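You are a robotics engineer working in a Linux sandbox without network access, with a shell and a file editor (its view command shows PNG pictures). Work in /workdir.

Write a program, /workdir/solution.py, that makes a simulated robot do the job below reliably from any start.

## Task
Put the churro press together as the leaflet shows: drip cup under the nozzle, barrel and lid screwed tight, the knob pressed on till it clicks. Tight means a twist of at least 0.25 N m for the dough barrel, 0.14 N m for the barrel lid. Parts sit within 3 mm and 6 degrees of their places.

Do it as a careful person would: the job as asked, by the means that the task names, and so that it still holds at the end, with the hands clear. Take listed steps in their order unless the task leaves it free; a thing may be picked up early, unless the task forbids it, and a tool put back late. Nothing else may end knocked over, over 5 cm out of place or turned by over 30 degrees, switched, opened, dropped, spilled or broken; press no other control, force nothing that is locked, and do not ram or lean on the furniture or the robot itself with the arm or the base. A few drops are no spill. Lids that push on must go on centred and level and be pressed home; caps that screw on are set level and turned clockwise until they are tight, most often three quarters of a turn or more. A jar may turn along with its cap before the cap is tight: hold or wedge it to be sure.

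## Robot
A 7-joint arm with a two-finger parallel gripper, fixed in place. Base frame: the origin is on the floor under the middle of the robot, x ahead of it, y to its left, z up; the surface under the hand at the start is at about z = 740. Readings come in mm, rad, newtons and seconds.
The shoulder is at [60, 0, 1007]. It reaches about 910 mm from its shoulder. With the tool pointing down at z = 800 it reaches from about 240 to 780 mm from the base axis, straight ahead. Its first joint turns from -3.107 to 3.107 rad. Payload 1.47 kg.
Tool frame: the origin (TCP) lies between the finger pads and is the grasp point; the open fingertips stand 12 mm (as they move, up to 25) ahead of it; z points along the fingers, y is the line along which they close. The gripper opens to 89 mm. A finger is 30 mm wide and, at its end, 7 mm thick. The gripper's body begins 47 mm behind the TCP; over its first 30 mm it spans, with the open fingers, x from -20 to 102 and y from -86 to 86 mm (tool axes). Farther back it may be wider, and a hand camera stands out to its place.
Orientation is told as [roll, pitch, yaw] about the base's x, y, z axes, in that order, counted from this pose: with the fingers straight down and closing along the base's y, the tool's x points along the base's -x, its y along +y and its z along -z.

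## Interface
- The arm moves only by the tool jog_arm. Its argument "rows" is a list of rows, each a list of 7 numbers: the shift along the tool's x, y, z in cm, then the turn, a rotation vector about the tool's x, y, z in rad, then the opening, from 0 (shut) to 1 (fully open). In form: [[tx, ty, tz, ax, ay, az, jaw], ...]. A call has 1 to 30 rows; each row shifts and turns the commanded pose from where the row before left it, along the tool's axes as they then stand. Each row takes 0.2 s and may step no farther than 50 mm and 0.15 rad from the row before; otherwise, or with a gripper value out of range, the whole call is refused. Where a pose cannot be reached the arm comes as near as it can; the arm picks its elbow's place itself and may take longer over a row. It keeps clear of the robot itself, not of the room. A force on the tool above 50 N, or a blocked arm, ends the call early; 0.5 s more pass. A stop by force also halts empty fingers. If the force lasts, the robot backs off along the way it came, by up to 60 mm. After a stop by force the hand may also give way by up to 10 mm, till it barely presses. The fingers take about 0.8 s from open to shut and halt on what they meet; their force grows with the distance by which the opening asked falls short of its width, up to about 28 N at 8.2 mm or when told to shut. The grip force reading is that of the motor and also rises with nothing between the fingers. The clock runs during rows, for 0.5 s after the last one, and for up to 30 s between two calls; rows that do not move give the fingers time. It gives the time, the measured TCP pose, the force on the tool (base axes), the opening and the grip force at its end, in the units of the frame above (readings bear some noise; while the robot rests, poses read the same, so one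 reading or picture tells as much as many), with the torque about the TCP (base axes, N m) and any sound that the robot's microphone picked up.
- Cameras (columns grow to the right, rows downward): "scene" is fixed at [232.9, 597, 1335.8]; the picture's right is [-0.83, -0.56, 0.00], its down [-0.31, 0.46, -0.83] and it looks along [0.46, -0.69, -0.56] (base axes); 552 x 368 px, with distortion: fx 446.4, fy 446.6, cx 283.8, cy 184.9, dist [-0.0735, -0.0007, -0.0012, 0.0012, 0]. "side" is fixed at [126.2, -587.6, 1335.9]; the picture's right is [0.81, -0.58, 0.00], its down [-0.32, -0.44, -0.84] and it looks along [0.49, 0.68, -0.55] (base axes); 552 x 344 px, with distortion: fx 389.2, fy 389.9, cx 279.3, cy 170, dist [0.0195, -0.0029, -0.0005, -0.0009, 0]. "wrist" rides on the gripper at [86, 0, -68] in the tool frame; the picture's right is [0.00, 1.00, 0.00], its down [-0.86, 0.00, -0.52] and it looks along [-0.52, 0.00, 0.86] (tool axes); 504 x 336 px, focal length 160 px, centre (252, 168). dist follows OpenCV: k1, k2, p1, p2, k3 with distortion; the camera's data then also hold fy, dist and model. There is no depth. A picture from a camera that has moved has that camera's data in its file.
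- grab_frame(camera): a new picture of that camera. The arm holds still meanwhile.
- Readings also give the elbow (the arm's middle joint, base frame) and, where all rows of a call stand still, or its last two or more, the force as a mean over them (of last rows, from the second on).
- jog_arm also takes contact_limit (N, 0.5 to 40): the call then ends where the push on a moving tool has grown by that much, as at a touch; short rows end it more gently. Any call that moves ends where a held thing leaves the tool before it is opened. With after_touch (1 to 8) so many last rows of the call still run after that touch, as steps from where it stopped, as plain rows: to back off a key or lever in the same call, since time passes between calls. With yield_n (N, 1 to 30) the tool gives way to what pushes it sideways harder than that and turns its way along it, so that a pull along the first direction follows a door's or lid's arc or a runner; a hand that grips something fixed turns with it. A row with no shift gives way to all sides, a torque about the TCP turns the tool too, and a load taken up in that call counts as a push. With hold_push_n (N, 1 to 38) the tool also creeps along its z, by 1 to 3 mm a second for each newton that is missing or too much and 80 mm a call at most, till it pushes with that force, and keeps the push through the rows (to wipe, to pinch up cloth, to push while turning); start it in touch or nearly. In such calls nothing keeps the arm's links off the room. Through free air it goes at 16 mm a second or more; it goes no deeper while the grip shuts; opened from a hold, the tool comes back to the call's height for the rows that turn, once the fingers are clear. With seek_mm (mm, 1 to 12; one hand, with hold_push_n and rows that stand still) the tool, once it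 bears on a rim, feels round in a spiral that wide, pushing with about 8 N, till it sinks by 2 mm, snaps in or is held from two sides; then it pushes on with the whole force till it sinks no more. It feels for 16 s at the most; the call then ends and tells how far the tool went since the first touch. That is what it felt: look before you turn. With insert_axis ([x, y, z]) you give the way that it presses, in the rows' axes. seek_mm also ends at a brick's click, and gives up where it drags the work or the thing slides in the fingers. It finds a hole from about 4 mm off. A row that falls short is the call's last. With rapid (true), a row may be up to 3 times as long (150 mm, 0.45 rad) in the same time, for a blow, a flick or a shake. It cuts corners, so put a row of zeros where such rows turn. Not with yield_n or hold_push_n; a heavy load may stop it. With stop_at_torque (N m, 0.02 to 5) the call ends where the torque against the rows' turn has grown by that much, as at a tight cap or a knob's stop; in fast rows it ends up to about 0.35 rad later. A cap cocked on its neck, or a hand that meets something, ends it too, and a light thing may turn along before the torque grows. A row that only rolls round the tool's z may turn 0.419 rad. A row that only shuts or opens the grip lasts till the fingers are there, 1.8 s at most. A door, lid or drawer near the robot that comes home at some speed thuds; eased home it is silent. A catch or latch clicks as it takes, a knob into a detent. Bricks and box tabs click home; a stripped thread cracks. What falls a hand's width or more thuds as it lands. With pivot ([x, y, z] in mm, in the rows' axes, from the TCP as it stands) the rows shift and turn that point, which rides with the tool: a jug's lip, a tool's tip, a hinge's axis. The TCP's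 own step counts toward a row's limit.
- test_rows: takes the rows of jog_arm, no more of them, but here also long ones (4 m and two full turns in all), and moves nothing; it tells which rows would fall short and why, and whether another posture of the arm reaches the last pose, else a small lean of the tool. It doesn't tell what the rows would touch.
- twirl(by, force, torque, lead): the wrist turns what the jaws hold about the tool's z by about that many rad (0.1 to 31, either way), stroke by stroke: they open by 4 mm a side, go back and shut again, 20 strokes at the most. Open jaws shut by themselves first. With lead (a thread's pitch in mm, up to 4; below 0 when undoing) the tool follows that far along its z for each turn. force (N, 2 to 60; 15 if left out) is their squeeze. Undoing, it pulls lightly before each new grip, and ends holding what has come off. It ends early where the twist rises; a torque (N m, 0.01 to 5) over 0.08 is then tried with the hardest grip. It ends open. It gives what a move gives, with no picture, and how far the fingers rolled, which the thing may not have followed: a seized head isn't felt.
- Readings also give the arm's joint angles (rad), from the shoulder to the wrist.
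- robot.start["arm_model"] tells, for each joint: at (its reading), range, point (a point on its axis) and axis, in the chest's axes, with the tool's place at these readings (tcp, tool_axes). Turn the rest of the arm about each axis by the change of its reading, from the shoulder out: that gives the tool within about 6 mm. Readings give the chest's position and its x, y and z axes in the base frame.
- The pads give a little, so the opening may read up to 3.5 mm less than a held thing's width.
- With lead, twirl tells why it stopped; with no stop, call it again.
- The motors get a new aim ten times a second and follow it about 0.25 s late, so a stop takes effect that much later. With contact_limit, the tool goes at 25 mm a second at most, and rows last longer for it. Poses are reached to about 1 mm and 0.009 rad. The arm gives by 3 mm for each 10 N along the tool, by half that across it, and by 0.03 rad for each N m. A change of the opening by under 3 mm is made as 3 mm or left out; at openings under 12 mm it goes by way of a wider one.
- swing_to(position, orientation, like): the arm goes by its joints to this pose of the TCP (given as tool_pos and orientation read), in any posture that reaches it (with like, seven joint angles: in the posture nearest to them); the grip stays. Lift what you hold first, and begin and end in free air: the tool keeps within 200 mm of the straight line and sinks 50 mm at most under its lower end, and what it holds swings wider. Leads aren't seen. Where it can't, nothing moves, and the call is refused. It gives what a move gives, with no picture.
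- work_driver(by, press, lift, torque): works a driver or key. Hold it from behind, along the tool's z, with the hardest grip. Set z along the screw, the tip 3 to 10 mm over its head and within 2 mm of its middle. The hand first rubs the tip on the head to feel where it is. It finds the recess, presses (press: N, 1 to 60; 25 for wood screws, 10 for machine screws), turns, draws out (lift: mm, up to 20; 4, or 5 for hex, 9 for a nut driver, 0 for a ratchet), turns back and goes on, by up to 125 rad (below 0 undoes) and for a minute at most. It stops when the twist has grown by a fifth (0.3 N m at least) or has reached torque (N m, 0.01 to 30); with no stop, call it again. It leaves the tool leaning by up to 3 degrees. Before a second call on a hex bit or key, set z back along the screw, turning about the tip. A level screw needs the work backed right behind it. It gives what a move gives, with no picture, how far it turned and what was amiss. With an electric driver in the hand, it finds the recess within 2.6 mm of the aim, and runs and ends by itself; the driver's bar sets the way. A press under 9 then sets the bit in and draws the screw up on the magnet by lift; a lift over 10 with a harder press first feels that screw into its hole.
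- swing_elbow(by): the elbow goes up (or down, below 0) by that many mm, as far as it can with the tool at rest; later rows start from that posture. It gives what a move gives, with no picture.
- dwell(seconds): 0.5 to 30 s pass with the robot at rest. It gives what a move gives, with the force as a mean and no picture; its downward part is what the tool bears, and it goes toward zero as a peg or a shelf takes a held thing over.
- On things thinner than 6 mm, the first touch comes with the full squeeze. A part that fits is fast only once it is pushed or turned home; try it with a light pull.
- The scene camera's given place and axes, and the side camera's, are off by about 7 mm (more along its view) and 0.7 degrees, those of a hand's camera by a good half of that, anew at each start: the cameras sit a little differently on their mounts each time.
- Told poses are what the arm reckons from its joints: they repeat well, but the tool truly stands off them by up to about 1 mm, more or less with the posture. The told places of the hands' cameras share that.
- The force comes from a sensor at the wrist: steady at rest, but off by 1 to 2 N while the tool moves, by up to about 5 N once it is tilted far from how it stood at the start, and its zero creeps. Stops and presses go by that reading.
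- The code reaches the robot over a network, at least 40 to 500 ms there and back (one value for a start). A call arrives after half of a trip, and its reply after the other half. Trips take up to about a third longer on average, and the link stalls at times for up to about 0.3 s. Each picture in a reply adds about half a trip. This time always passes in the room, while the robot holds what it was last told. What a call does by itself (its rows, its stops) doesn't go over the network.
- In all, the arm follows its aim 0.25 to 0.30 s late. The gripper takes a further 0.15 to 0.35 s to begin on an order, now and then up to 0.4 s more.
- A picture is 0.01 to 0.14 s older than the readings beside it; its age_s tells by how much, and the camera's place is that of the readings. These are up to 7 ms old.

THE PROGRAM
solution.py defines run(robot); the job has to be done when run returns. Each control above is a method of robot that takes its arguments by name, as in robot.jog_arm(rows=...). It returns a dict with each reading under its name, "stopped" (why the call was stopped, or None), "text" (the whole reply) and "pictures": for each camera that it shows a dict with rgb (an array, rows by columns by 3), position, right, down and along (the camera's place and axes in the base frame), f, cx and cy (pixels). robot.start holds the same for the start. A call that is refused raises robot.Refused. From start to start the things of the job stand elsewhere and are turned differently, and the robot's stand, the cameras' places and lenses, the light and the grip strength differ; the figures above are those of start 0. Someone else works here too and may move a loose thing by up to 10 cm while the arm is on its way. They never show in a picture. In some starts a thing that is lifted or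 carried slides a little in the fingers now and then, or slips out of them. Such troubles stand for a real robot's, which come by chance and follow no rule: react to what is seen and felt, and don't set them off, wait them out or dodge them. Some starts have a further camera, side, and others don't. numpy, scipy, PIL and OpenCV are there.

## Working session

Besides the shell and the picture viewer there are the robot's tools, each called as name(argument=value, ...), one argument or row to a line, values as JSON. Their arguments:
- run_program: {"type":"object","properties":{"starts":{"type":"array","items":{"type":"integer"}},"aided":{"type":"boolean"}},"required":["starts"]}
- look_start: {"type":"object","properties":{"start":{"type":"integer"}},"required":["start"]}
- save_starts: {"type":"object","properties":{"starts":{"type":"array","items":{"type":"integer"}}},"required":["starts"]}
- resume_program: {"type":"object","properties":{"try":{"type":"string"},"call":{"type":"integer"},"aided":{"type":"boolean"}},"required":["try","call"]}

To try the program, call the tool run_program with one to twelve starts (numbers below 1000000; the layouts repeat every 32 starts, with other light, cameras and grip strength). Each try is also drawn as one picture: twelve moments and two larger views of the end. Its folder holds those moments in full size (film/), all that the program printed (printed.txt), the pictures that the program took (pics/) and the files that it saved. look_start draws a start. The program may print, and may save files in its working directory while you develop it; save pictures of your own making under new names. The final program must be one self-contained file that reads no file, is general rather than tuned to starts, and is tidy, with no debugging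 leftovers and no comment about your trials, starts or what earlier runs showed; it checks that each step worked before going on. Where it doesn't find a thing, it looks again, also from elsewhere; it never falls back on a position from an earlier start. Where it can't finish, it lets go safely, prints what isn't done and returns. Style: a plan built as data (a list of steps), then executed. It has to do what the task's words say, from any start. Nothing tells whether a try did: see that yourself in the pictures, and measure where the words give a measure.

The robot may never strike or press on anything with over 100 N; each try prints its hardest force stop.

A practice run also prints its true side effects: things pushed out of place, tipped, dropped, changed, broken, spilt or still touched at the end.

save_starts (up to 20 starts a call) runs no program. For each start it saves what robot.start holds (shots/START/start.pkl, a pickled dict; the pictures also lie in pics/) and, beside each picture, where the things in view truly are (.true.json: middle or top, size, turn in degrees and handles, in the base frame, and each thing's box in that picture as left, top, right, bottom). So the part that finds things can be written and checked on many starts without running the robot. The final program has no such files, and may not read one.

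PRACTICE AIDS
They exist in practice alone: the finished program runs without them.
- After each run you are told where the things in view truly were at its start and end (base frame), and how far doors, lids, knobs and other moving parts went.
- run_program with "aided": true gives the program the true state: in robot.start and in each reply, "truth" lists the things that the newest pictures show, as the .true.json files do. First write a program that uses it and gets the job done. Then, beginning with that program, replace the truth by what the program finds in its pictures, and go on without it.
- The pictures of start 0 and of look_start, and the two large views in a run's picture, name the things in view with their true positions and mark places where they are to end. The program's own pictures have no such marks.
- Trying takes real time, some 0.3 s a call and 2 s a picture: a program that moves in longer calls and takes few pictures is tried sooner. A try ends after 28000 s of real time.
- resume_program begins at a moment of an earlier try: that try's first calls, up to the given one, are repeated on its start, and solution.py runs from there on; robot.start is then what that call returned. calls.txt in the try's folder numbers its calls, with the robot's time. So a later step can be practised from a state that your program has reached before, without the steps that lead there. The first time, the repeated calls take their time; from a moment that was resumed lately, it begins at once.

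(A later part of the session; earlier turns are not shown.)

```bash
cd /workdir; head -c 29000 dev/src/5_job.py
```

```text
# ------------------------------------------------------------------ the work

@dataclass(frozen=True)
class Part:
    """A part of the press. Heights are those of its underside over the table, unless said otherwise."""
    name: str
    shape: Shape
    width: float            # where it is gripped
    hold: float             # height of the fingertips over its underside
    home: float             # in the finished press
    entry: float            # where it begins to meet what it goes into or over
    guide: str = "stand"    # the thing that it is lined up with
    squeeze: float = 0.0    # the opening asked for when gripping
    torque: float = 0.0
    fitted: Shape = None    # how it looks in the press, if part of it is hidden there


WORK_AREA = ((420, -560), (860, 560))
COLLAR_TOP = TABLE + STAND.height
THREAD_PITCH, THREAD_DEPTH = 3.0, 6.0
MOUNT_DOUBT = np.diag([2, 2, 2, 1, 1, 0.5])
# The hand has to lean to get under the collar: the side of the camera, and the leans along the cup's way.
CUP_STYLES = ((1, (0.3, 0.3, 0.3, 0.3)), (-1, (0.0, 0.15, -0.05, -0.27)), (-1, (0.0, 0.15, -0.05, -0.22)))


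def around(point, radius):
    return point[:2] - radius, point[:2] + radius


class Job:
    """What is known of the table, and the skills that the plan calls on."""

    def __init__(self, robot, parts):
        self.arm, self.sight = Arm(robot), Sight()
        self.stand = Thing("stand", STAND)
        self.things = {part.name: Thing(part.name, part.shape) for part in parts} | {"stand": self.stand}
        self.parts = parts
        self.trays, self.leaflet = [], None
        self.mounted = []       # the things that were seen in their places on the stand
        self.placed = None      # the thing that was put there last, till it is seen in its place
        self.held = None        # the thing in the fingers...
        self.grip = None        # ...and its pose in the tool frame

    # ---- what is where

    def known(self):
        return [thing for thing in self.things.values() if thing.pose is not None]

    def obstacles(self):
        return self.known() + self.trays + [self.leaflet] * bool(self.leaflet)

    def loose(self):
        return [thing for thing in self.things.values() if thing not in (self.held, *self.press())]

    def look(self):
        view = self.arm.look()
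        if self.held:
            self.held.pose = view.tool @ self.grip
        return view

    def overview(self, x=570.0):
        """Three pictures that cover the table."""
        views = []
        for y in sorted((-190.0, 0.0, 190.0), reverse=self.arm.tool.p[1] > 0):
            self.travel(Stance(np.array([x, y, 985.0]), 0.0, 0.34), WIDE)
            views.append(self.look())
        return views

    def find(self, things, views=None):
        """Searches the whole table for things, looking again from elsewhere while any is missing."""
        for x in (570.0, 520.0, 620.0):
            views = views or self.overview(x)
            self.trays = [Thing("tray", TRAY, pose) for pose in self.sight.guesses(views, TRAY, TABLE, WORK_AREA, 2)]
            for thing in things:
                thing.pose = None
            things = [thing for thing in things if not self.sight.search(views, thing, self.known(), WORK_AREA)]
            if not things:
                return
            views = None
        raise Setback("not found: " + ", ".join(thing.name for thing in things))

    def refresh(self, view):
        """Checks on the loose things in a view; searches for those that are no longer where they were."""
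        lost = [thing for thing in self.loose() if thing.pose is None
                or self.in_plain_view(view, thing) and not self.sight.confirm([view], thing, self.known())]
        if lost:
            self.find(lost)

    def in_plain_view(self, view, thing):
        points = thing.pose(thing.shape.solids[0].face())
        near = length(thing.pose.p - view.told.p) < 360
        return near and self.sight.visible(view, thing, points, self.known()).mean() > 0.7

    def press(self):
        """The stand and all that is on it."""
        return [self.stand, *self.mounted] + [self.placed] * bool(self.placed)

    def track_press(self, views):
        """Measures the stand anew, as one body with the parts that are mounted on it."""
        before, solids = self.stand.pose, STAND.solids
        for thing in self.mounted:
            seat = before.inverse() @ thing.pose
            solids += tuple(Mapped(solid, seat.R, seat.p) for solid in thing.shape.solids)
        body = Thing("press", replace(STAND, solids=solids, shiny=True), before)
        others = [thing for thing in self.known() if thing not in (self.stand, *self.mounted)]
        if not (self.sight.confirm(views, body, others) or self.sight.search(views, body, others, around(before.p, 130))):
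            return False
        change = Frame.upright((*body.pose.p[:2], TABLE), body.pose.yaw) @ before.inverse()
        for thing in self.press():
            thing.pose = change @ thing.pose
        return True

    def look_at_press(self):
        """Takes a picture and measures the press in it, and the thing in the fingers."""
        view = self.look()
        if self.held:
            self.measure_grip(view)
        if not self.track_press([view]):
            raise Setback("the stand is not where it was")
        return view

    # ---- keeping clear

    def clearance(self, stances, opening, ignore=()):
        """For each stance, how near the hand and what it holds come to anything else."""
        points = np.vstack([solid.skin() for solid in (*HAND_BODY, *fingers(opening))])
        if self.held:
            points = np.vstack([points, self.grip(self.held.shape.skin())])
        cloud = np.stack([stance.frame(points) for stance in stances])
        gaps = np.full(cloud.shape[:2], 40.0)
        for thing in self.obstacles():
            if thing is not self.held and thing not in ignore:
                skin = thing.pose(thing.shape.skin())
                near = ((cloud > skin.min(0) - 40) & (cloud < skin.max(0) + 40)).all(-1)
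                gaps[near] = np.minimum(gaps[near], thing.distance(cloud[near]))
        return gaps.min(1)

    def travel(self, goal, opening=None):
        """Goes to a stance by the lowest way that keeps clear of everything."""
        start = self.arm.stance
        widest = max(self.arm.opening, opening or 0)
        wanted = min(18, *self.clearance([start, goal], widest)) - 2
        lowest, routes = max(start.p[2], goal.p[2]), [[goal]]
        if not self.held and length((goal.p - start.p)[:2]) > 70:
            lowest = max(lowest, self.top_of(self.known()) + 40, TABLE + PLUNGER.height + 40)
            routes *= bool(min(start.p[2], goal.p[2]) > lowest - 5)
        for height, inward in product(np.arange(lowest, 1150, 25), (0, 80)):
            over = [end.moved((height - end.p[2]) * UP).drawn_in() for end in (start, goal)]
            middle = over[0].toward(over[1], 0.5)
            routes.append([over[0], *[middle.moved(-inward * heading(azimuth(middle.p)))] * bool(inward), over[1], goal])
        room, route = -np.inf, None
        for option in routes:
            path = [a.toward(b, share) for a, b in zip([start] + option, option)
                    for share in np.linspace(0, 1, 3 + int((length(b.p - a.p) + 100 * abs(b.facing - a.facing)) / 14))[1:]]
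            if room < wanted and min(stance.slack() for stance in path) > min(4, start.slack() - 1):
                gap = self.clearance(path, widest).min()
                if gap > room + 1 or gap >= wanted:
                    room, route = gap, option
        if room < min(wanted, 4):
            raise Setback("there is no clear way")
        for corner in route:
            if corner is goal and opening:
                self.arm.jaw = opening
            if corner is goal or length(corner.p - self.arm.tool.p) > 3:
                self.arm.move(corner, 30.0 if self.held else 45.0)

    def roomiest(self, options, opening, ignore=()):
        """Of lists of stances, the one that is reachable and leaves most room, turning and leaning little."""
        rated = []
        for stances in options:
            if all(stance.reachable() for stance in stances):
                room, first = self.clearance(stances, opening, ignore).min(), stances[0]
                awkward = 3 * abs(first.facing - azimuth(first.p)) + 30 * abs(first.lean)
                rated.append((min(room, 22) - awkward - 50 * (room < 1), room, stances))
        _, room, stances = max(rated, key=lambda entry: entry[0], default=(0, 0, None))
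        if room < 1:
            raise Setback("there is no room for the hand")
        return stances

    def rise(self, by):
        self.arm.move(self.arm.stance.moved(by * UP).drawn_in(), 12.0)

    def overlook(self, part):
        """A view of a part's place in the press: from straight above, or for the cup from in front or behind."""
        top = np.r_[self.stand.pose.p[:2], self.summit() + 42]
        back, facings = 35, azimuth(top) + np.arange(-2, 2.1, 0.5)
        if part.shape is CUP:
            back, facings = -40, self.stand.pose.yaw + PI * np.arange(-2, 3)
        options = [[Stance(top + lift * UP - back * heading(facing), facing).drawn_in()]
                   for facing, lift in product(facings, (0, 30))]
        self.travel(self.roomiest(options, WIDE)[0], WIDE)
        return self.look_at_press()

    @staticmethod
    def top_of(things):
        return max((thing.pose.p[2] + thing.shape.height for thing in things), default=TABLE)

    def summit(self):
        return self.top_of(self.press())

    # ---- picking up and putting down

    def grasps(self, part, leans):
        thing = self.things[part.name]
        facings = azimuth(thing.pose.p) + np.arange(-2.2, 2.21, 0.2)
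        if part.shape.period:
            facings = thing.pose.yaw + PI * np.arange(-2, 3)
        elif part.shape is RING and thing.pose.p[2] > TABLE + RING.rest - 3:
            # It lies on two blocks that run across its tray; the fingertips pass outside them.
            tray = min(self.trays, key=lambda tray: length(tray.pose.p - thing.pose.p))
            facings = tray.pose.yaw + PI / 2 + PI * np.arange(-2, 2)
        for facing, lean in product(facings, leans):
            tips = thing.pose.p + (part.hold + 15 * np.sin(abs(lean))) * UP
            grasp = Stance.putting((0, 0, fingertip(part.squeeze or part.width)), tips, facing, lean)
            yield [grasp, grasp.moved((part.shape.height - part.hold + 14) * UP)]

    def pick(self, part, leans=(0.0, 0.12, 0.24, 0.36)):
        thing, opening = self.things[part.name], part.width + 22
        if thing.pose is None:
            self.find([thing])
        for _ in range(4):
            grasp, hover = self.roomiest(self.grasps(part, leans), opening, [thing])
            if self.arm.tool.p[2] > 900 or length(self.arm.tool.p - hover.p) > 60:
                self.travel(hover.moved(max(0, 945 - hover.p[2]) * UP).drawn_in(), opening)
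                self.refresh(self.look())
                grasp, hover = self.roomiest(self.grasps(part, leans), opening, [thing])
            self.travel(hover, opening)
            before, view = thing.pose, self.look()
            if not self.sight.confirm([view], thing, self.known()):
                self.rise(70)
            elif length(thing.pose.p - before.p) < 6:
                break
        else:
            raise Setback(f"the {part.name} does not stay where it was seen")
        shift = thing.pose.p - before.p
        grasp = replace(grasp.moved(shift), facing=grasp.facing + thing.pose.yaw - before.yaw)
        self.arm.settle(replace(grasp, p=hover.p + shift))
        if self.arm.feel((grasp.p[2] - self.arm.tool.p[2]) * UP, 4.0, 5.0) and self.arm.tool.p[2] > grasp.p[2] + 3:
            raise Setback(f"the fingers met something over the {part.name}")
        self.arm.settle(grasp)
        self.arm.grip(part.squeeze)
        if not part.squeeze and abs(self.arm.opening - part.width) > 3:
            raise Setback(f"the fingers did not close on the {part.name}")
        if not part.shape.period:
            thing.pose = Frame.upright(thing.pose.p, grasp.facing)
        self.held, self.grip = thing, self.arm.tool.inverse() @ thing.pose
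        self.rise(25)
        self.measure_grip(self.look())

    def measure_grip(self, view):
        """Finds how the held thing lies between the pads, where it may have slid or swung."""
        x, y, z = view.tool.R.T
        pads = view.tool((0, 0, fingertip(self.arm.opening) - 5))
        nothing = np.zeros(3)
        swing = np.r_[np.cross(y, self.held.pose.p - pads) / 100, y]
        freedom = np.array([np.r_[3 * x, nothing], np.r_[0.3 * y, nothing], np.r_[2 * z, nothing],
                            np.r_[nothing, 0.1 * x], 3 * swing, np.r_[nothing, 0.3 * z]])
        seen = replace(self.held)
        if seen.shape is RING:
            narrowing = np.diag([1, (self.arm.opening - 1.5) / (2 * RING.solids[0].radius), 1])
            seen.shape = replace(RING, solids=(Mapped(RING.solids[0], narrowing),))
        others = [thing for thing in self.known() if thing is not self.held]
        if not self.sight.confirm([view], seen, others, freedom, [slid * z for slid in (0, 3, 6, 10, 14)]):
            raise Setback(f"the {seen.name} is not in the fingers as it should be")
        self.held.pose, self.grip = seen.pose, view.tool.inverse() @ seen.pose

    def carrying(self, place, facing):
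        """The stance that holds the thing upright with its underside at a place."""
        axis = self.grip.R[:, 2]
        return Stance.putting(self.grip.p, place, facing, np.arctan2(axis[0], -axis[2]))

    def underside(self):
        """Height over the table of the held thing."""
        return self.arm.tool(self.grip.p)[2] - TABLE

    def let_go(self, by=12.0):
        thing, pose = self.held, self.arm.tool @ self.grip
        self.arm.grip(max(self.arm.opening, 2 * 5) + by)
        thing.pose, self.held = Frame.upright(pose.p, pose.yaw), None

    # ---- fitting

    def seat(self, part, height=None):
        """The place on the press's axis, as the part's guide shows it, at a height over the table."""
        return np.r_[self.things[part.guide].pose.p[:2], TABLE + (part.home if height is None else height)]

    def leans_for(self, part):
        """The leans with which the arm can stretch to the top of the press."""
        place = self.seat(part, part.entry + part.hold + 12)
        return [lean for lean in (0.0, 0.12, 0.24, 0.36)
                if Stance.putting((0, 0, fingertip(part.width)), place + 15 * lean * UP, azimuth(place), lean).reachable()]

    def present(self, part):
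        """Fetches a part and lines it up just over its entry."""
        if self.held is None:
            self.pick(part, self.leans_for(part))
        facings = azimuth(self.stand.pose.p) + np.arange(-2, 2.1, 0.5)
        if part.shape.period:
            facings = self.stand.pose.yaw + PI / 2 + PI * np.arange(-2, 2)
        hover = self.roomiest([[self.carrying(self.seat(part, part.entry + 7), facing)] for facing in facings],
                              self.arm.opening, self.press())[0]
        aside = 18 * UP - 22 * heading(hover.facing) + 30 * heading(hover.facing + PI / 2) * bool(part.shape.period)
        self.travel(hover.moved(aside).drawn_in())
        view = self.look_at_press()
        if part.guide != "stand":
            self.sight.confirm([view], self.things[part.guide], self.known(), np.diag([1.5, 1.5, 0.7, 0, 0, 1]))
        self.arm.move(self.carrying(self.seat(part, part.entry + 7), hover.facing), 10.0)
        self.measure_grip(self.look())
        facing = hover.facing
        if part.shape.period:
            facing = self.arm.stance.facing + wrap(self.stand.pose.yaw + PI / 2 - self.held.pose.yaw, PI)
        self.arm.settle(self.carrying(self.seat(part, part.entry + 3), facing), self.grip.p, 0.6)

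    def insert(self, part, height):
        """Lowers the held part till it rests at about a height, feeling for the way in where it catches."""
        self.held.shape = part.fitted or part.shape
        for _ in range(3):
            stages = ((part.entry - 6, 1.2), (height + 5, 4.0), (height - 3, 1.2))
            for level, pace in stages:
                level = max(level, height - 3)
                if self.underside() > level + 0.5 and self.arm.feel((level - self.underside()) * UP, pace):
                    break
            if self.underside() > height + 1.8:
                self.measure_grip(self.look())
            if self.underside() < height + 1.8:
                return
            self.arm.press(8, seek_mm=3)
        raise Setback(f"the {part.name} does not go in")

    def check_seated(self, part):
        """Looks whether the part is in its place."""
        thing = self.things[part.name]
        thing.pose = Frame.upright(self.seat(part), thing.pose.yaw)
        self.placed = thing
        view = self.overlook(part)
        home = thing.pose = Frame.upright(self.seat(part), thing.pose.yaw)
        freedom = np.diag([1, 1, 3, 2, 2, 3 * bool(part.shape.period)]) if part.shape is not CUP else np.diag([3, 3, 0, 0, 0, 0])
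        seen = self.sight.confirm([view], thing, self.known(), freedom)
        if not seen or length(thing.pose.p - home.p) > 2.6 or thing.pose.tilt > 0.08:
            raise Setback(f"the {part.name} is not seated")
        thing.pose = Frame.upright(np.r_[thing.pose.p[:2], home.p[2]], thing.pose.yaw)
        self.mounted, self.placed = self.mounted + [thing], None

    def on_press(self, part):
        return self.things[part.name] is self.placed

    # ---- after a setback

    def recover(self, part):
        """Gets the hand clear and finds out where the part is now."""
        if self.held:
            try:
                self.measure_grip(self.look())
            except Setback:
                self.held = None
        if not self.held:
            self.arm.grip(max(self.arm.opening, part.width if part else 0) + 10)
        self.rise(40)
        if part and not self.held:
            self.locate(part)

    def locate(self, part):
        """Looks for a part on the press, then on the table."""
        thing = self.things[part.name]
        self.mounted, self.placed = [other for other in self.mounted if other is not thing], thing
        yaw = self.stand.pose.yaw + PI / 2 if thing.pose is None else thing.pose.yaw
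        thing.pose = Frame.upright(self.seat(part, part.entry), yaw)
        view = self.overlook(part)
        thing.shape, thing.pose = part.fitted or part.shape, Frame.upright(self.seat(part), yaw)
        shifts = [up * UP for up in np.arange(0, part.entry - part.home + 1, 6)]
        if not self.sight.confirm([view], thing, self.known(), np.diag([2, 2, 3, 4, 4, 4]), shifts):
            self.placed, thing.shape, thing.pose = None, part.shape, None
            self.find([thing])

    # ---- the steps of the plan

    def survey(self):
        """Finds everything, and on the way the true place of the camera on the hand."""
        start = Stance(np.array([520.0, 0.0, 1020.0]), 0.0)
        self.arm.read(self.arm.robot.swing_to(position=start.p.tolist(), orientation=[0, 0, PI], like=[0, 0, 0, 1.6, 0, 1.6, 0]))
        views = self.overview()
        self.sight.find_mount(views)
        foot = self.sight.guesses(views, LEAFLET_FOOT, TABLE, ((650, -300), (950, 300)), 1)[0]
        self.leaflet = Thing("leaflet", LEAFLET, foot @ Frame(np.zeros(3), turn((0, LEAFLET_LEAN, 0))))
        self.find([self.stand, *sorted(self.loose(), key=lambda thing: -thing.shape.solids[0].skin().max())], views)
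        self.sight.fit(views, {thing: lying(thing.shape) for thing in self.known()}, mount=MOUNT_DOUBT)

    def measure_stand(self):
        """Measures the stand from three sides, which also places the camera more exactly."""
        top, views = self.stand.pose(STAND.height * UP), []
        for facing in azimuth(top) + np.array([-1.5, 0, 1.5]):
            options = [[Stance(top + lift * UP + 25 * heading(facing), facing)] for lift in (52, 75, 100)]
            self.travel(self.roomiest(options, WIDE)[0])
            views.append(self.look_at_press())
            if length(self.stand.pose(STAND.height * UP) - top) > 8:
                raise Setback("the stand has moved")
        self.sight.fit(views, {self.stand: lying(STAND, 0)}, self.known(), mount=MOUNT_DOUBT)

    def cup_way(self, part, side, leans):
        """Stances to set the cup down on the plate, then to push it in; side 1 has the camera toward the collar."""
        stand = self.stand.pose
        facing = azimuth(stand.p) + wrap(stand.yaw + PI * (side > 0) - azimuth(stand.p))
        tips = stand((60, 0, part.home + part.hold + 15 * leans[0]))
        way = [Stance.putting((0, 0, fingertip(part.width)), tips, facing, leans[0])]
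        for away, lean in zip((95, 58, 25.5), leans[1:]):
            way.append(Stance.putting((15 * side, 0, fingertip(20)), stand((away, 0, part.home + 12)), facing, lean))
        return way

    def cup_style(self, part):
        """The one of CUP_STYLES that leaves the hand most room; None if none will do."""
        cup, rated = self.things[part.name], []
        for style in CUP_STYLES:
            way = self.cup_way(part, *style)
            if all(stance.reachable() for stance in way):
                tight = min(*self.clearance(way[:1], part.width + 12, [cup]), *self.clearance(way[1:], 20, [cup]))
                room = self.clearance(way, part.width + 12, [self.stand, cup]).min()
                if tight > 2.5 and room > 7:
                    rated.append((tight + min(room, 20), style))
        return max(rated, default=(0, None))[1]

    def workable(self, part):
        """Whether the arm gets at the top of the press and at the cup's way in."""
        top = self.stand.pose.p + 295 * UP
        return Stance(top, azimuth(top)).reachable() and self.cup_style(part) is not None

    def make_room(self, part):
        """Slides the stand by its collar, as little as will do, if the arm can't do the work where it stands."""
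        if self.workable(part):
            return
        stand, origin = self.stand, self.stand.pose
        obstacles = [thing for thing in self.obstacles() if thing is not stand]
        skin = origin(STAND.skin())
        gap = min(8, *(thing.distance(skin).min() for thing in obstacles)) - 1
        for way, angle in product(np.arange(15, 200, 5), (0, 0.4, -0.4, 0.8, -0.8, 1.3, -1.3)):
            shift = -way * heading(azimuth(origin.p) + angle)
            swept = skin + np.linspace(0, 1, 6)[:, None, None] * shift
            stand.pose = Frame(origin.p + shift * (1 - 6 / way), origin.R)
            if min(thing.distance(swept).min() for thing in obstacles) >= gap and self.workable(part):
                break
        else:
            stand.pose = origin
            raise Setback("there is no place for the stand within reach")
        stand.pose = origin
        grasps = [Stance(origin(88 * UP), origin.yaw + PI / 2 + PI * turns) for turns in range(-2, 2)]
        grasp, hover = self.roomiest([[grasp, grasp.moved(35 * UP)] for grasp in grasps], WIDE, [stand])
        self.travel(hover, WIDE)
        self.look_at_press()
        if length(stand.pose.p - origin.p) > 4 or self.arm.feel(grasp.p - self.arm.tool.p, 4.0, 5.0):
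            raise Setback("the stand has moved")
        self.arm.grip(0)
        if abs(self.arm.opening - 66) > 3:
            raise Setback("the fingers did not close on the collar")
        self.arm.move(self.arm.stance.moved(shift + 1.5 * UP), 3.0)
        self.arm.grip(WIDE)
        stand.pose = Frame(stand.pose.p + shift, stand.pose.R)
        self.rise(45)
        self.look_at_press()
        if not self.workable(part):
            raise Setback("the stand is still out of reach")

    def slide_in(self, part):
        """Sets the cup down on the stand's plate and pushes it between the rails."""
        cup, style = self.things[part.name], self.cup_style(part)
        if style is None:
            raise Setback("there is no way in for the cup")
        way = self.cup_way(part, *style)
        ahead, aside, height = self.stand.pose.local(cup.pose.p)
        if self.held or not (-5 < ahead < 65 and abs(aside) < 5 and height > 9):
            if not self.held:
                self.pick(part, [way[0].lean])
            for height in (STAND.height + 10, part.home + 22):
                self.travel(self.carrying(self.stand.pose((74, 0, height)), way[0].facing))
                self.look_at_press()
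                way = self.cup_way(part, *style)
            self.arm.move(self.carrying(self.stand.pose((60, 0, part.home + 5)), way[0].facing), 8.0)
            self.arm.feel(-5.5 * UP, 1.2)
            self.let_go()
            self.arm.move(way[1], 8.0)
            self.arm.grip(20)
        else:
            self.arm.grip(20)
            self.travel(way[1])
        self.arm.move(way[2], 5.0)
        self.arm.move(way[2].toward(way[3], 0.8), 4.0)
        self.arm.feel(way[3].p - self.arm.tool.p, 1.0)
        self.arm.move(way[2], 10.0)
        self.check_seated(part)

    def drop_in(self, part):
        """Lets a flat part go in the mouth of the collar, with the fingertips just over the rim."""
        if not self.on_press(part):
            self.present(part)
            tips = self.arm.tool((0, 0, fingertip(self.arm.opening)))[2] - 15 * abs(self.arm.stance.lean)
            self.arm.feel((COLLAR_TOP + 0.7 - tips) * UP, 1.2)
            self.let_go(part.width + 9 - self.arm.opening)
            self.rise(20)
        self.check_seated(part)

    def lower_in(self, part):
        """Lowers a part all the way to its place and lets go."""
        if not self.on_press(part):
            self.present(part)
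            self.insert(part, part.home)
            self.let_go(18)
            self.rise_clear(part)
        self.check_seated(part)

    def rise_clear(self, part):
        thing = self.things[part.name]
        top = max(t.pose.p[2] + t.shape.height for t in (thing, *self.mounted))
        self.rise(max(5, top + 8 - self.arm.tool((0, 0, fingertip(self.arm.opening)))[2]))

    def screw_on(self, part):
        """Sets a part level on its thread and turns it till it is tight."""
        if not self.on_press(part):
            self.present(part)
            self.insert(part, part.home + THREAD_DEPTH)
            self.let_go()
        tips = self.seat(part, self.things[part.name].pose.p[2] - TABLE + max(part.hold, 8))
        level = Stance.putting((0, 0, fingertip(part.width)), tips, self.arm.stance.facing)
        if self.on_press(part):
            self.travel(level.moved(30 * UP), part.width + 14)
        self.arm.move(level, 5.0)
        self.arm.settle(level)
        for _ in range(3):
            self.arm.twirl(16, part.torque, THREAD_PITCH)
            if self.arm.stopped:
                break
        tight = "torque" in (self.arm.stopped or "")
        self.rise_clear(part)
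        self.check_seated(part)
        if not tight:
            raise Setback(f"the {part.name} did not come tight")

    def snap_on(self, part):
        """Sets the knob on the rod and presses it with the shut fingers till it clicks."""
        if not self.on_press(part):
            self.present(part)
            self.insert(part, part.home + 2)
            self.let_go(16)
            self.rise_clear(part)
        self.arm.grip(0)
        top = self.seat(part, part.home + 2 + part.shape.height)
        stance = Stance.putting((0, 0, fingertip(0)), top + 3 * UP, azimuth(top))
        self.arm.move(stance, 10.0)
        self.arm.settle(stance)
        self.arm.feel(-8 * UP, 1.2)
        self.arm.press(38, rows=12)
        clicked = "snap" in self.arm.text or "click" in self.arm.text
        self.rise(15)
        self.arm.grip(50)
        self.check_seated(part)
        if not clicked:
            raise Setback(f"the {part.name} did not click")

    def withdraw(self):
        self.travel(Stance(np.array([500.0, 0.0, 1060.0]), 0.0), WIDE)


# ------------------------------------------------------------------ the plan

@dataclass(frozen=True)
class Step:
    what: str
    skill: object
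    part: Part = None


TRIES = 3
DRIP_CUP = Part("drip cup", CUP, width=56, hold=2.5, home=14, entry=14)
PLAN = [
    Step("find the parts", Job.survey),
    Step("measure the stand", Job.measure_stand),
    Step("get the stand within reach", Job.make_room, DRIP_CUP),
    Step("slide the drip cup under the collar", Job.slide_in, DRIP_CUP),
    Step("put the star nozzle into the collar", Job.drop_in,
         Part("star nozzle", NOZZLE, width=49, hold=8, home=60, entry=94)),
    Step("lay the sealing ring on the nozzle", Job.drop_in,
         Part("sealing ring", RING, width=49, hold=-0.7, home=78, entry=94, squeeze=37.5)),
    Step("screw the dough barrel tight", Job.screw_on,
         Part("dough barrel", BARREL, width=49, hold=78, home=84, entry=94, torque=
```

```bash
cd /workdir; tail -c +28800 dev/src/5_job.py; sed -n '/^#250 /,$p' runs/026_start1/log.txt | cut -c1-220
```

```text
 RING, width=49, hold=-0.7, home=78, entry=94, squeeze=37.5)),
    Step("screw the dough barrel tight", Job.screw_on,
         Part("dough barrel", BARREL, width=49, hold=78, home=84, entry=94, torque=0.35)),
    Step("put the plunger into the barrel", Job.lower_in,
         Part("plunger", PLUNGER, width=10, hold=118, home=84, entry=194, guide="dough barrel", fitted=ROD)),
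    Step("screw the barrel lid tight", Job.screw_on,
         Part("barrel lid", LID, width=58, hold=2.5, home=183.5, entry=250, guide="dough barrel", torque=0.2)),
    Step("put the cross handle on the rod", Job.lower_in,
         Part("cross handle", HANDLE, width=22, hold=2.5, home=224, entry=250, guide="barrel lid")),
    Step("press the top knob on till it clicks", Job.snap_on,
         Part("top knob", KNOB, width=26, hold=3, home=242, entry=250, guide="cross handle")),
    Step("take the hand away", Job.withdraw),
]


def run(robot):
    job = Job(robot, [step.part for step in PLAN if step.part])
    for number, step in enumerate(PLAN):
        for attempt in range(TRIES):
            try:
                if attempt:
                    job.recover(step.part)
                step.skill(job, *[step.part] * bool(step.part))
                break
            except (Setback, robot.Refused) as setback:
                print(f"While trying to {step.what}: {setback}")
        else:
            print("Not done: " + "; ".join(left.what for left in PLAN[number:]))
            return
#250 jog_8 {'contact_limit': 4.0} t556.1 [654.4, -29.5, 992.3] [0.0, 0.005, 1.569] F[-0.9, -0.1, 0.5] o22.0 g28.1 stopped in row 8: the force on the tool changed by as much as was asked; the commanded pose now lies on th
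== let_go 
#251 jog_1  t557.6 [654.3, -29.5, 992.2] [0.0, 0.005, 1.569] F[-0.53, -0.12, 0.18] o40.5 g0.1  
== rise_clear cross handle
#252 jog_3  t559.1 [653.6, -29.5, 1021.5] [0.0, 0.005, 1.567] F[-0.4, -0.1, 0.1] o40.5 g0.1  
== check_seated cross handle
#253 jog_13  t562.9 [617.3, -28.1, 1032.0] [0.003, 0.004, 3.102] F[-0.3, -0.1, 0.2] o88.7 g0.1  
#254 PIC 59
     confirm press ok 0.54/0.34 [652.4 -29.3 738.9] y-180.0 tilt0.0 d[-0.   0.  -1.1] err[-1.6  0.7 -1.1] true[636.0, -30.0, 787.0] y-90 tilt0
     confirm cross handle ok 0.70/0.75 [653.5 -29.5 963.4] y-90.1 tilt0.5 d[ 0.1 -0.1 -0.6] err[ 0.6  1.6 -0.6] true[653.0, -31.0, 973.0] y-90 tilt0
== present top knob
== pick top knob
#255 jog_6  t567.0 [693.5, -257.0, 1033.0] [0.002, 0.12, -3.126] F[-0.5, -0.3, 0.1] o88.7 g0.1  
#256 jog_3  t569.3 [722.9, -269.5, 944.5] [-0.003, 0.122, -3.127] F[-0.5, 0.0, 0.1] o48.8 g0.1  
#257 PIC 60
     confirm top knob ok 0.60/0.78 [ 727.6 -270.   742.2] y0.0 tilt0.0 d[ 1.5 -0.6 -0.1] err[ 0.6 -0.  -1.8] true[727.0, -270.0, 756.0] y-90 tilt0
#258 jog_4  t572.3 [724.0, -270.0, 806.0] [-0.005, 0.12, -3.127] F[-0.5, 0.2, -0.3] o48.8 g0.1  
#259 PIC 61
     confirm top knob ok 0.39/0.90 [ 726.2 -269.4  742.1] y0.0 tilt0.0 d[-1.4  0.6 -0.1] err[-0.8  0.6 -1.9] true[727.0, -270.0, 756.0] y-90 tilt0
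#260 jog_2  t574.2 [722.8, -269.5, 806.5] [-0.003, 0.122, -3.127] F[-0.4, -0.3, 0.1] o48.8 g0.0  
#261 jog_9 {'contact_limit': 5.0} t576.9 [722.8, -270.1, 772.0] [-0.003, 0.122, -3.127] F[-0.5, -0.4, 0.3] o48.8 g0.0  
#262 jog_1  t580.0 [722.9, -270.2, 772.4] [-0.003, 0.122, -3.127] F[-0.45, -0.24, 0.39] o25.6 g28.2  
#263 jog_3  t581.5 [722.3, -270.4, 796.4] [0.004, 0.122, -3.126] F[-0.3, -0.2, 0.1] o25.6 g27.7  
#264 PIC 62
     confirm top knob ok 0.30/0.87 0.31/0.85 0.38/0.85 0.10/0.83 0.17/0.83 [ 722.8 -270.   760.5] y0.8 tilt0.7 d[-3.5 -0.3 -5.8] err[-4.3  1.  -7.5] true[727.0, -271.0, 780.0] y-90 tilt0
#265 jog_9  t585.1 [685.1, -255.0, 1051.6] [0.002, 0.122, -3.128] F[-0.6, -0.2, 0.2] o25.6 g27.6  
#266 jog_8  t587.6 [631.4, -29.2, 1052.1] [0.0, 0.108, 3.098] F[-0.1, -0.1, 0.1] o25.6 g28.0  
#267 jog_1  t588.7 [632.3, -29.1, 1050.7] [-0.005, 0.115, 3.089] F[-0.3, -0.3, -0.2] o25.6 g27.5  
#268 PIC 63
     confirm top knob ok 0.60/0.81 0.57/0.81 0.27/0.79 0.26/0.62 0.22/0.61 [ 632.4  -28.3 1014.9] y-3.0 tilt0.8 d[ 0.  -0.1  0.4] err[-3.7  1.6 -7.1] true[636.0, -30.0, 1034.0] y-94 tilt0
     confirm press ok 0.53/0.34 [652.5 -29.5 739.4] y180.0 tilt0.0 d[ 0.1 -0.2 -0.6] err[-1.5  0.5 -0.6] true[636.0, -30.0, 787.0] y-90 tilt0
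     confirm cross handle ok 0.64/0.75 [653.8 -29.6 963.7] y-90.2 tilt0.0 d[ 0.2  0.1 -0.3] err[ 0.8  1.4 -0.3] true[653.0, -31.0, 973.0] y-90 tilt0
#269 jog_3  t591.0 [654.2, -30.6, 1032.6] [0.0, 0.107, 3.091] F[-0.4, -0.3, -0.1] o25.6 g28.2  
#270 PIC 64
     confirm top knob ok 0.56/0.82 0.55/0.82 0.18/0.77 0.27/0.60 0.24/0.59 [654.3 -30.1 996.6] y-2.9 tilt0.6 d[ 0.3 -0.1  0.1] err[-3.8  1.  -7.4] true[658.0, -31.0, 1016.0] y-94 tilt1
#271 jog_2  t592.9 [654.3, -30.2, 1029.5] [0.005, 0.098, 3.091] F[-0.3, -0.3, 0.0] o25.6 g27.7  
== insert top knob
#272 jog_9 {'contact_limit': 4.0} t595.6 [654.4, -29.9, 1018.7] [0.005, 0.098, 3.091] F[-0.4, -0.1, 0.1] o25.6 g28.0  
#273 jog_2 {'contact_limit': 4.0} t597.0 [654.5, -29.9, 1018.7] [0.003, 0.099, 3.091] F[-0.5, -0.3, 1.7] o25.6 g28.0  
== let_go 
#274 jog_1  t598.5 [654.1, -30.0, 1017.1] [-0.003, 0.094, 3.091] F[-0.43, -0.2, 0.72] o42.0 g0.0  ['heard: thud']
== rise_clear top knob
#275 jog_2  t599.8 [653.8, -30.2, 1038.5] [0.005, 0.098, 3.091] F[-0.4, -0.4, 0.0] o42.0 g0.1  
#276 jog_1  t602.0 [653.9, -30.2, 1038.6] [0.004, 0.098, 3.091] F[-0.46, -0.3, 0.14] o0.0 g22.6  
#277 jog_1  t603.1 [654.3, -29.5, 1036.7] [0.005, 0.0, 3.095] F[-0.6, -0.3, 0.5] o0.0 g22.7  
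#278 jog_2  t604.4 [654.2, -29.6, 1034.8] [0.005, -0.002, 3.095] F[-0.3, -0.3, 0.1] o0.0 g23.3  
#279 jog_7 {'contact_limit': 4.0} t606.7 [653.7, -29.6, 1026.7] [0.005, -0.002, 3.095] F[-0.4, 0.0, 0.1] o0.0 g22.7  
#280 jog_12 {'hold_push_n': 38} t610.0 [654.9, -29.7, 1013.9] [0.0, 0.021, 3.094] F[-7.23, -0.17, 23.99] o0.0 g22.2  
#281 jog_2  t611.3 [654.9, -29.7, 1013.9] [0.002, 0.012, 3.095] F[-4.1, -0.5, 19.0] o0.0 g22.0  
#282 jog_2  t612.6 [654.2, -29.7, 1014.3] [0.0, 0.004, 3.093] F[-0.5, -0.2, 0.8] o0.0 g22.6  
#283 jog_2  t613.9 [654.9, -29.2, 1028.6] [0.002, 0.019, 3.095] F[-0.2, -0.2, -0.1] o0.0 g23.0  
#284 jog_1  t615.9 [654.9, -29.3, 1028.5] [0.002, 0.019, 3.095] F[-0.37, -0.16, 0.05] o50.0 g0.0  
== check_seated top knob
#285 jog_1  t617.7 [617.7, -27.3, 1047.9] [-0.002, 0.005, 3.095] F[-0.6, -0.4, 0.0] o88.7 g0.1  
#286 PIC 65
     confirm press ok 0.57/0.34 [652.5 -29.2 740.1] y180.0 tilt0.0 d[-0.1  0.3  0.1] err[-1.5  0.8  0.1] true[636.0, -30.0, 787.0] y-90 tilt0
     confirm top knob FAILED 0.20/0.09 [653.8 -29.3 982. ] y-2.9 tilt0.0 d[0. 0. 0.] err[-106.2  -57.3  241. ] true[760.0, 28.0, 753.0] y-18 tilt82
!!!! SETBACK the top knob is not seated
== recover top knob
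#287 jog_1  t619.4 [617.7, -27.4, 1047.8] [-0.002, 0.005, 3.095] F[-0.46, -0.17, 0.0] o88.7 g0.1  
#288 jog_4  t621.1 [617.3, -28.0, 1087.5] [-0.002, 0.005, 3.095] F[-0.4, -0.2, -0.1] o88.7 g0.1  
== locate top knob
#289 jog_1  t622.5 [617.2, -27.5, 1056.1] [0.003, -0.003, 3.094] F[-0.4, -0.1, 0.0] o88.7 g0.0  
#290 PIC 66
     confirm press ok 0.55/0.37 [652.5 -29.4 739.9] y-179.9 tilt0.0 d[ 0.  -0.2 -0.1] err[-1.5  0.6 -0.1] true[636.0, -30.0, 787.0] y-90 tilt0
     confirm top knob FAILED 0.19/0.08 0.19/0.08 [653.8 -29.5 982. ] y-2.9 tilt0.0 d[0. 0. 0.] err[-106.2  -57.5  241. ] true[760.0, 28.0, 753.0] y-18 tilt82
== find 
#291 jog_4  t625.0 [569.0, -190.5, 1055.6] [-0.007, 0.342, 3.135] F[-0.1, -0.1, -0.1] o88.7 g0.0  
#292 jog_2  t626.3 [569.8, -189.6, 985.2] [0.0, 0.337, -3.14] F[-0.3, -0.2, 0.3] o88.7 g0.1  
#293 PIC 67
#294 jog_1  t628.0 [569.4, -189.2, 1030.0] [0.0, 0.335, -3.14] F[-0.2, 0.0, 0.0] o88.7 g0.2  
#295 jog_5  t629.9 [569.8, -0.5, 1029.1] [0.009, 0.34, -3.138] F[-0.3, -0.4, 0.1] o88.7 g0.0  
#296 jog_1  t631.0 [570.6, -0.2, 985.0] [-0.007, 0.344, 3.141] F[-0.2, -0.1, -0.1] o88.7 g0.0  
#297 PIC 68
#298 jog_1  t632.6 [570.3, 0.3, 1030.7] [0.002, 0.346, -3.138] F[-0.4, -0.1, 0.0] o88.7 g0.1  
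#299 jog_5  t634.5 [571.6, 189.6, 1029.3] [0.002, 0.344, 3.138] F[-0.4, 0.2, -0.2] o88.7 g0.1  
#300 jog_1  t635.7 [569.7, 190.6, 986.0] [-0.004, 0.333, 3.138] F[-0.3, -0.1, -0.1] o88.7 g0.2  
#301 PIC 69
     search top knob ok 0.47/0.52 0.46/0.52 0.12/0.02 0.45/0.52 0.14/0.03 [758.6  30.1 737.1] y0.0 tilt0.0  err[-1.4  2.1 -3.9] true[760.0, 28.0, 753.0] y-18 tilt82
== present top knob
== pick top knob
#302 jog_1  t641.6 [569.2, 189.7, 1030.8] [-0.003, 0.333, 3.136] F[-0.6, -0.1, 0.4] o88.7 g0.0  
#303 jog_8  t644.1 [715.5, 29.1, 1030.1] [-0.002, 0.002, -2.289] F[-0.4, 0.1, 0.2] o88.7 g0.1  
#304 jog_3  t646.1 [747.1, 29.2, 944.7] [0.004, -0.007, -2.3] F[-0.3, -0.2, -0.1] o48.1 g0.0  
#305 PIC 70
     confirm top knob ok 0.45/0.77 [759.5  29.1 736.8] y0.0 tilt0.0 d[ 0.8 -1.  -0.3] err[-0.5  1.1 -4.2] true[760.0, 28.0, 753.0] y-18 tilt82
#306 jog_4  t650.0 [759.0, 29.3, 800.5] [-0.001, 0.0, -2.3] F[-0.5, -0.3, 0.1] o48.1 g0.1  
#307 PIC 71
     confirm top knob FAILED 0.31/0.71 [759.5  29.1 736.8] y0.0 tilt0.0 d[0. 0. 0.] err[-0.5  1.1 -4.2] true[760.0, 28.0, 753.0] y-18 tilt82
#308 jog_6  t653.4 [759.3, 28.5, 870.2] [0.002, 0.001, -2.3] F[-0.3, -0.2, 0.0] o48.1 g0.1  
#309 jog_2  t655.4 [747.2, 29.3, 944.0] [0.0, 0.0, -2.3] F[-0.2, -0.2, -0.4] o48.1 g0.1  
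#310 PIC 72
     confirm top knob ok 0.44/0.76 [759.7  29.3 736.5] y0.0 tilt0.0 d[ 0.2  0.2 -0.3] err[-0.3  1.3 -4.5] true[760.0, 28.0, 753.0] y-18 tilt82
#311 jog_4  t659.1 [759.5, 28.9, 800.4] [0.0, 0.0, -2.3] F[-0.3, -0.3, 0.1] o48.1 g0.1  
#312 PIC 73
     confirm top knob FAILED 0.25/0.63 [759.7  29.3 736.5] y0.0 tilt0.0 d[0. 0. 0.] err[-0.3  1.3 -4.5] true[760.0, 28.0, 753.0] y-18 tilt82
#313 jog_6  t662.6 [759.8, 27.7, 869.8] [0.0, 0.0, -2.3] F[-0.4, -0.2, 0.0] o48.1 g0.1  
#314 jog_2  t664.6 [746.7, 29.7, 944.8] [0.002, 0.001, -2.3] F[-0.9, -0.1, -0.2] o48.1 g0.0  
#315 PIC 74
     confirm top knob FAILED 0.38/0.76 [759.7  29.3 736.5] y0.0 tilt0.0 d[0. 0. 0.] err[-0.3  1.3 -4.5] true[760.0, 28.0, 753.0] y-18 tilt82
== find 
#316 jog_3  t666.9 [715.2, 27.7, 1030.6] [0.002, 0.001, -2.3] F[-0.5, -0.4, 0.4] o48.1 g0.1  
#317 jog_8  t669.4 [569.7, 189.2, 1030.6] [-0.003, 0.34, 3.138] F[-0.4, -0.3, 0.0] o48.1 g0.0  
#318 jog_2  t671.2 [569.8, 190.7, 984.5] [-0.007, 0.338, 3.14] F[-0.3, -0.2, 0.1] o88.7 g0.0  
#319 PIC 75
#320 jog_2  t673.1 [569.9, 190.8, 1030.0] [0.005, 0.335, -3.14] F[-0.4, -0.2, -0.2] o88.7 g0.0  
#321 jog_5  t675.0 [570.3, -0.7, 1029.6] [-0.005, 0.341, 3.141] F[-0.1, -0.2, -0.2] o88.7 g0.0  
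#322 jog_1  t676.1 [570.3, 0.5, 985.7] [0.005, 0.346, -3.142] F[-0.2, -0.5, -0.2] o88.7 g0.0  
#323 PIC 76
#324 jog_2  t678.0 [569.8, -0.2, 1031.5] [0.005, 0.346, -3.142] F[-0.2, -0.1, 0.1] o88.7 g0.0  
#325 jog_5  t679.9 [571.0, -189.3, 1028.2] [-0.005, 0.341, 3.14] F[-0.4, -0.5, 0.0] o88.7 g0.1  
#326 jog_1  t681.0 [570.1, -190.7, 985.8] [0.002, 0.337, 3.142] F[-0.3, -0.3, 0.1] o88.7 g0.1  
#327 PIC 77
     search top knob ok 0.45/0.54 0.23/0.45 0.12/0.03 0.16/0.02 0.41/0.53 [758.9  29.9 737.3] y0.0 tilt0.0  err[-1.1  1.9 -3.7] true[760.0, 28.0, 753.0] y-18 tilt82
#328 jog_1  t685.4 [569.5, -190.7, 1030.5] [0.002, 0.335, 3.142] F[-0.7, -0.1, 0.0] o88.7 g0.1  
#329 jog_8  t688.7 [715.0, 28.5, 1031.4] [-0.001, 0.002, -2.297] F[-0.4, -0.3, 0.1] o88.7 g0.1  
#330 jog_6  t691.0 [757.8, 29.6, 799.4] [-0.001, 0.002, -2.297] F[-0.5, -0.4, -0.5] o47.7 g0.1  
#331 PIC 78
     confirm top knob FAILED 0.29/0.72 [758.9  29.9 737.3] y0.0 tilt0.0 d[0. 0. 0.] err[-1.1  1.9 -3.7] true[760.0, 28.0, 753.0] y-18 tilt82
#332 jog_6  t694.5 [758.4, 29.7, 869.6] [0.0, 0.003, -2.297] F[-0.5, -0.3, 0.2] o47.7 g0.1  
#333 jog_2  t696.4 [746.5, 30.0, 944.9] [0.001, -0.002, -2.296] F[-0.5, -0.1, 0.0] o47.7 g0.0  
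#334 PIC 79
     confirm top knob ok 0.41/0.77 [759.6  29.1 737.1] y0.0 tilt0.0 d[ 0.6 -0.8 -0.2] err[-0.4  1.1 -3.9] true[760.0, 28.0, 753.0] y-18 tilt82
#335 jog_4  t699.5 [760.4, 28.6, 801.6] [0.0, 0.004, -2.306] F[-0.1, -0.3, 1.0] o47.7 g0.2  
#336 PIC 80
     confirm top knob FAILED 0.24/0.60 [759.6  29.1 737.1] y0.0 tilt0.0 d[0. 0. 0.] err[-0.4  1.1 -3.9] true[760.0, 28.0, 753.0] y-18 tilt82
#337 jog_6  t702.2 [759.8, 28.4, 869.8] [-0.001, 0.002, -2.306] F[-0.2, -0.3, -0.2] o47.7 g0.0  
!!!! SETBACK the top knob does not stay where it was seen
== recover top knob
#338 jog_1  t703.7 [760.0, 28.3, 870.3] [0.0, 0.004, -2.306] F[-0.36, -0.22, -0.01] o57.6 g0.1  
#339 jog_4  t705.4 [755.8, 28.6, 910.2] [0.0, 0.004, -2.306] F[-0.6, 0.1, 0.0] o57.6 g0.1  
== locate top knob
#340 jog_4  t707.6 [700.0, 26.7, 1057.9] [0.002, 0.005, -2.306] F[-0.5, -0.3, 0.4] o57.6 g0.0  
#341 jog_8  t710.2 [617.6, -28.7, 1055.4] [0.002, -0.004, 3.096] F[-0.4, -0.1, 0.3] o57.6 g0.0  
#342 jog_1  t711.9 [618.1, -27.3, 1055.3] [0.002, -0.004, 3.087] F[-0.7, -0.1, 0.3] o88.7 g0.2  
#343 PIC 81
     confirm press ok 0.56/0.38 [652.3 -29.4 739.9] y-179.8 tilt0.0 d[-0.2 -0.  -0.1] err[-1.7  0.5 -0.1] true[636.0, -30.0, 787.0] y-90 tilt0
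     confirm top knob FAILED 0.17/0.07 0.15/0.07 [653.6 -29.5 982. ] y0.0 tilt0.0 d[0. 0. 0.] err[-106.4  -57.5  241. ] true[760.0, 28.0, 753.0] y-18 tilt82
== find 
#344 jog_4  t714.5 [569.0, -190.8, 1055.1] [0.002, 0.347, 3.141] F[-0.4, -0.4, 0.1] o88.7 g0.0  
#345 jog_2  t715.8 [570.3, -189.6, 985.6] [-0.003, 0.339, -3.141] F[-0.4, -0.3, 0.0] o88.7 g0.0  
#346 PIC 82
#347 jog_1  t717.5 [569.9, -189.4, 1031.0] [-0.002, 0.339, -3.14] F[0.0, -0.3, 0.3] o88.7 g0.0  
#348 jog_5  t719.5 [569.8, 0.1, 1028.8] [0.0, 0.338, 3.142] F[-0.3, -0.1, -0.1] o88.7 g0.0  
#349 jog_1  t721.4 [570.8, -0.3, 985.9] [0.001, 0.339, -3.14] F[-0.4, -0.5, -0.1] o88.7 g0.1  
#350 PIC 83
#351 jog_1  t723.0 [570.7, -0.1, 1029.7] [0.001, 0.339, -3.14] F[-0.6, -0.5, -0.3] o88.7 g0.0  
#352 jog_5  t725.0 [569.9, 190.1, 1030.6] [0.001, 0.339, -3.14] F[-0.2, -0.3, 0.0] o88.7 g0.0  
#353 jog_2  t726.3 [569.9, 190.0, 985.0] [-0.002, 0.342, -3.14] F[-0.5, -0.4, -0.1] o88.7 g0.1  
#354 PIC 84
     search top knob ok 0.45/0.52 0.26/0.37 0.10/0.02 0.14/0.03 0.43/0.52 [759.2  29.9 736.4] y0.0 tilt0.0  err[-0.8  1.9 -4.6] true[760.0, 28.0, 753.0] y-18 tilt82
== present top knob
== pick top knob
#355 jog_2  t732.4 [569.4, 189.9, 1030.4] [-0.002, 0.342, -3.14] F[-0.1, -0.5, 0.0] o88.7 g0.0  
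#356 jog_8  t735.1 [714.8, 28.0, 1029.7] [0.003, -0.002, -2.3] F[-0.5, -0.5, 0.0] o88.7 g0.1  
#357 jog_3  t736.7 [747.4, 29.5, 945.1] [0.0, 0.0, -2.302] F[-0.2, -0.4, -0.1] o48.8 g0.0  
#358 PIC 85
     confirm top knob ok 0.48/0.75 [759.6  29.1 736.2] y0.0 tilt0.0 d[ 0.3 -0.8 -0.2] err[-0.4  1.1 -4.8] true[760.0, 28.0, 753.0] y-18 tilt82
#359 jog_4  t740.1 [758.6, 28.6, 798.5] [0.0, 0.0, -2.302] F[-0.3, -0.4, 0.0] o48.8 g0.0  
#360 PIC 86
     confirm top knob FAILED 0.27/0.72 [759.6  29.1 736.2] y0.0 tilt0.0 d[0. 0. 0.] err[-0.4  1.1 -4.8] true[760.0, 28.0, 753.0] y-18 tilt82
#361 jog_6  t742.8 [759.0, 28.6, 869.7] [0.002, 0.002, -2.302] F[-0.3, -0.4, 0.1] o48.8 g0.1  
#362 jog_2  t744.7 [747.9, 28.8, 944.2] [-0.005, 0.0, -2.299] F[-0.3, -0.2, -0.6] o48.8 g0.1  
#363 PIC 87
     confirm top knob ok 0.55/0.75 [759.7  28.4 735.9] y0.0 tilt0.0 d[ 0.1 -0.7 -0.3] err[-0.3  0.4 -5.1] true[760.0, 28.0, 753.0] y-18 tilt82
#364 jog_4  t747.8 [758.5, 28.0, 798.3] [-0.007, -0.002, -2.298] F[-0.5, -0.4, -0.5] o48.8 g0.2  
#365 PIC 88
     confirm top knob FAILED 0.24/0.69 [759.7  28.4 735.9] y0.0 tilt0.0 d[0. 0. 0.] err[-0.3  0.4 -5.1] true[760.0, 28.0, 753.0] y-18 tilt82
#366 jog_6  t750.5 [758.9, 27.9, 868.7] [0.002, -0.003, -2.297] F[-0.2, -0.2, -0.3] o48.8 g0.1  
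#367 jog_2  t752.6 [747.3, 28.0, 945.8] [0.004, 0.001, -2.297] F[-0.3, -0.3, 0.2] o48.8 g0.0  
#368 PIC 89
     confirm top knob FAILED 0.35/0.76 [759.7  28.4 735.9] y0.0 tilt0.0 d[0. 0. 0.] err[-0.3  0.4 -5.1] true[760.0, 28.0, 753.0] y-18 tilt82
== find 
#369 jog_3  t754.7 [715.5, 26.5, 1029.2] [0.002, 0.0, -2.297] F[-0.3, -0.4, -0.4] o48.8 g0.0  
#370 jog_8  t757.2 [570.3, 190.3, 1031.1] [-0.002, 0.34, 3.133] F[-0.4, -0.7, 0.1] o48.8 g0.0  
#371 jog_2  t759.1 [570.9, 190.7, 985.5] [-0.002, 0.337, -3.138] F[-0.4, -0.5, 0.2] o88.7 g0.1  
#372 PIC 90
#373 jog_1  t761.5 [570.4, 190.0, 1029.1] [-0.002, 0.337, -3.138] F[-0.3, -0.4, -0.1] o88.7 g0.1  
#374 jog_5  t763.4 [569.1, 0.5, 1030.2] [0.0, 0.339, -3.14] F[-0.4, -0.3, 0.3] o88.7 g0.1  
#375 jog_2  t764.8 [570.3, -0.2, 985.0] [0.002, 0.342, 3.134] F[-0.2, -0.2, 0.3] o88.7 g0.0  
#376 PIC 91
#377 jog_2  t766.6 [570.2, -0.1, 1030.2] [0.002, 0.342, 3.134] F[-0.3, -0.3, 0.2] o88.7 g0.1  
#378 jog_5  t768.7 [570.8, -190.4, 1030.6] [0.003, 0.34, -3.141] F[-0.3, -0.2, 0.3] o88.7 g0.1  
#379 jog_2  t770.8 [571.3, -189.5, 985.9] [-0.004, 0.34, -3.135] F[-0.4, -0.3, 0.1] o88.7 g0.0  
#380 PIC 92
     search top knob ok 0.42/0.52 0.28/0.40 0.09/0.02 0.16/0.03 0.42/0.52 [758.7  30.  736.2] y0.0 tilt0.0  err[-1.3  2.  -4.8] true[760.0, 28.0, 753.0] y-18 tilt82
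#381 jog_1  t775.2 [570.1, -189.0, 1030.1] [0.002, 0.339, -3.133] F[-0.4, -0.1, 0.1] o88.7 g0.0  
#382 jog_8  t778.5 [715.5, 25.9, 1030.7] [0.002, 0.0, -2.305] F[-0.4, 0.0, 0.2] o88.7 g0.0  
#383 jog_6  t781.5 [759.0, 31.9, 799.3] [0.002, 0.003, -2.297] F[-0.5, -0.3, 0.2] o48.8 g0.1  
#384 PIC 93
     confirm top knob FAILED 0.30/0.66 [758.7  30.  736.2] y0.0 tilt0.0 d[0. 0. 0.] err[-1.3  2.  -4.8] true[760.0, 28.0, 753.0] y-18 tilt82
#385 jog_6  t784.9 [759.2, 31.7, 868.9] [0.002, 0.003, -2.297] F[-0.4, 0.1, 0.2] o48.8 g0.1  
#386 jog_2  t787.2 [746.5, 29.4, 945.0] [-0.002, 0.002, -2.297] F[-0.5, -0.5, 0.6] o48.8 g0.1  
#387 PIC 94
     confirm top knob ok 0.48/0.77 [759.1  28.9 736. ] y0.0 tilt0.0 d[ 0.4 -1.2 -0.2] err[-0.9  0.9 -5. ] true[760.0, 28.0, 753.0] y-18 tilt82
#388 jog_4  t790.2 [758.3, 28.1, 799.1] [-0.003, 0.0, -2.297] F[-0.2, -0.4, 0.0] o48.8 g0.1  
#389 PIC 95
     confirm top knob FAILED 0.27/0.66 [759.1  28.9 736. ] y0.0 tilt0.0 d[0. 0. 0.] err[-0.9  0.9 -5. ] true[760.0, 28.0, 753.0] y-18 tilt82
#390 jog_6  t793.0 [758.5, 28.2, 869.3] [-0.002, 0.0, -2.297] F[-0.2, -0.2, 0.2] o48.8 g0.0  
!!!! SETBACK the top knob does not stay where it was seen
```

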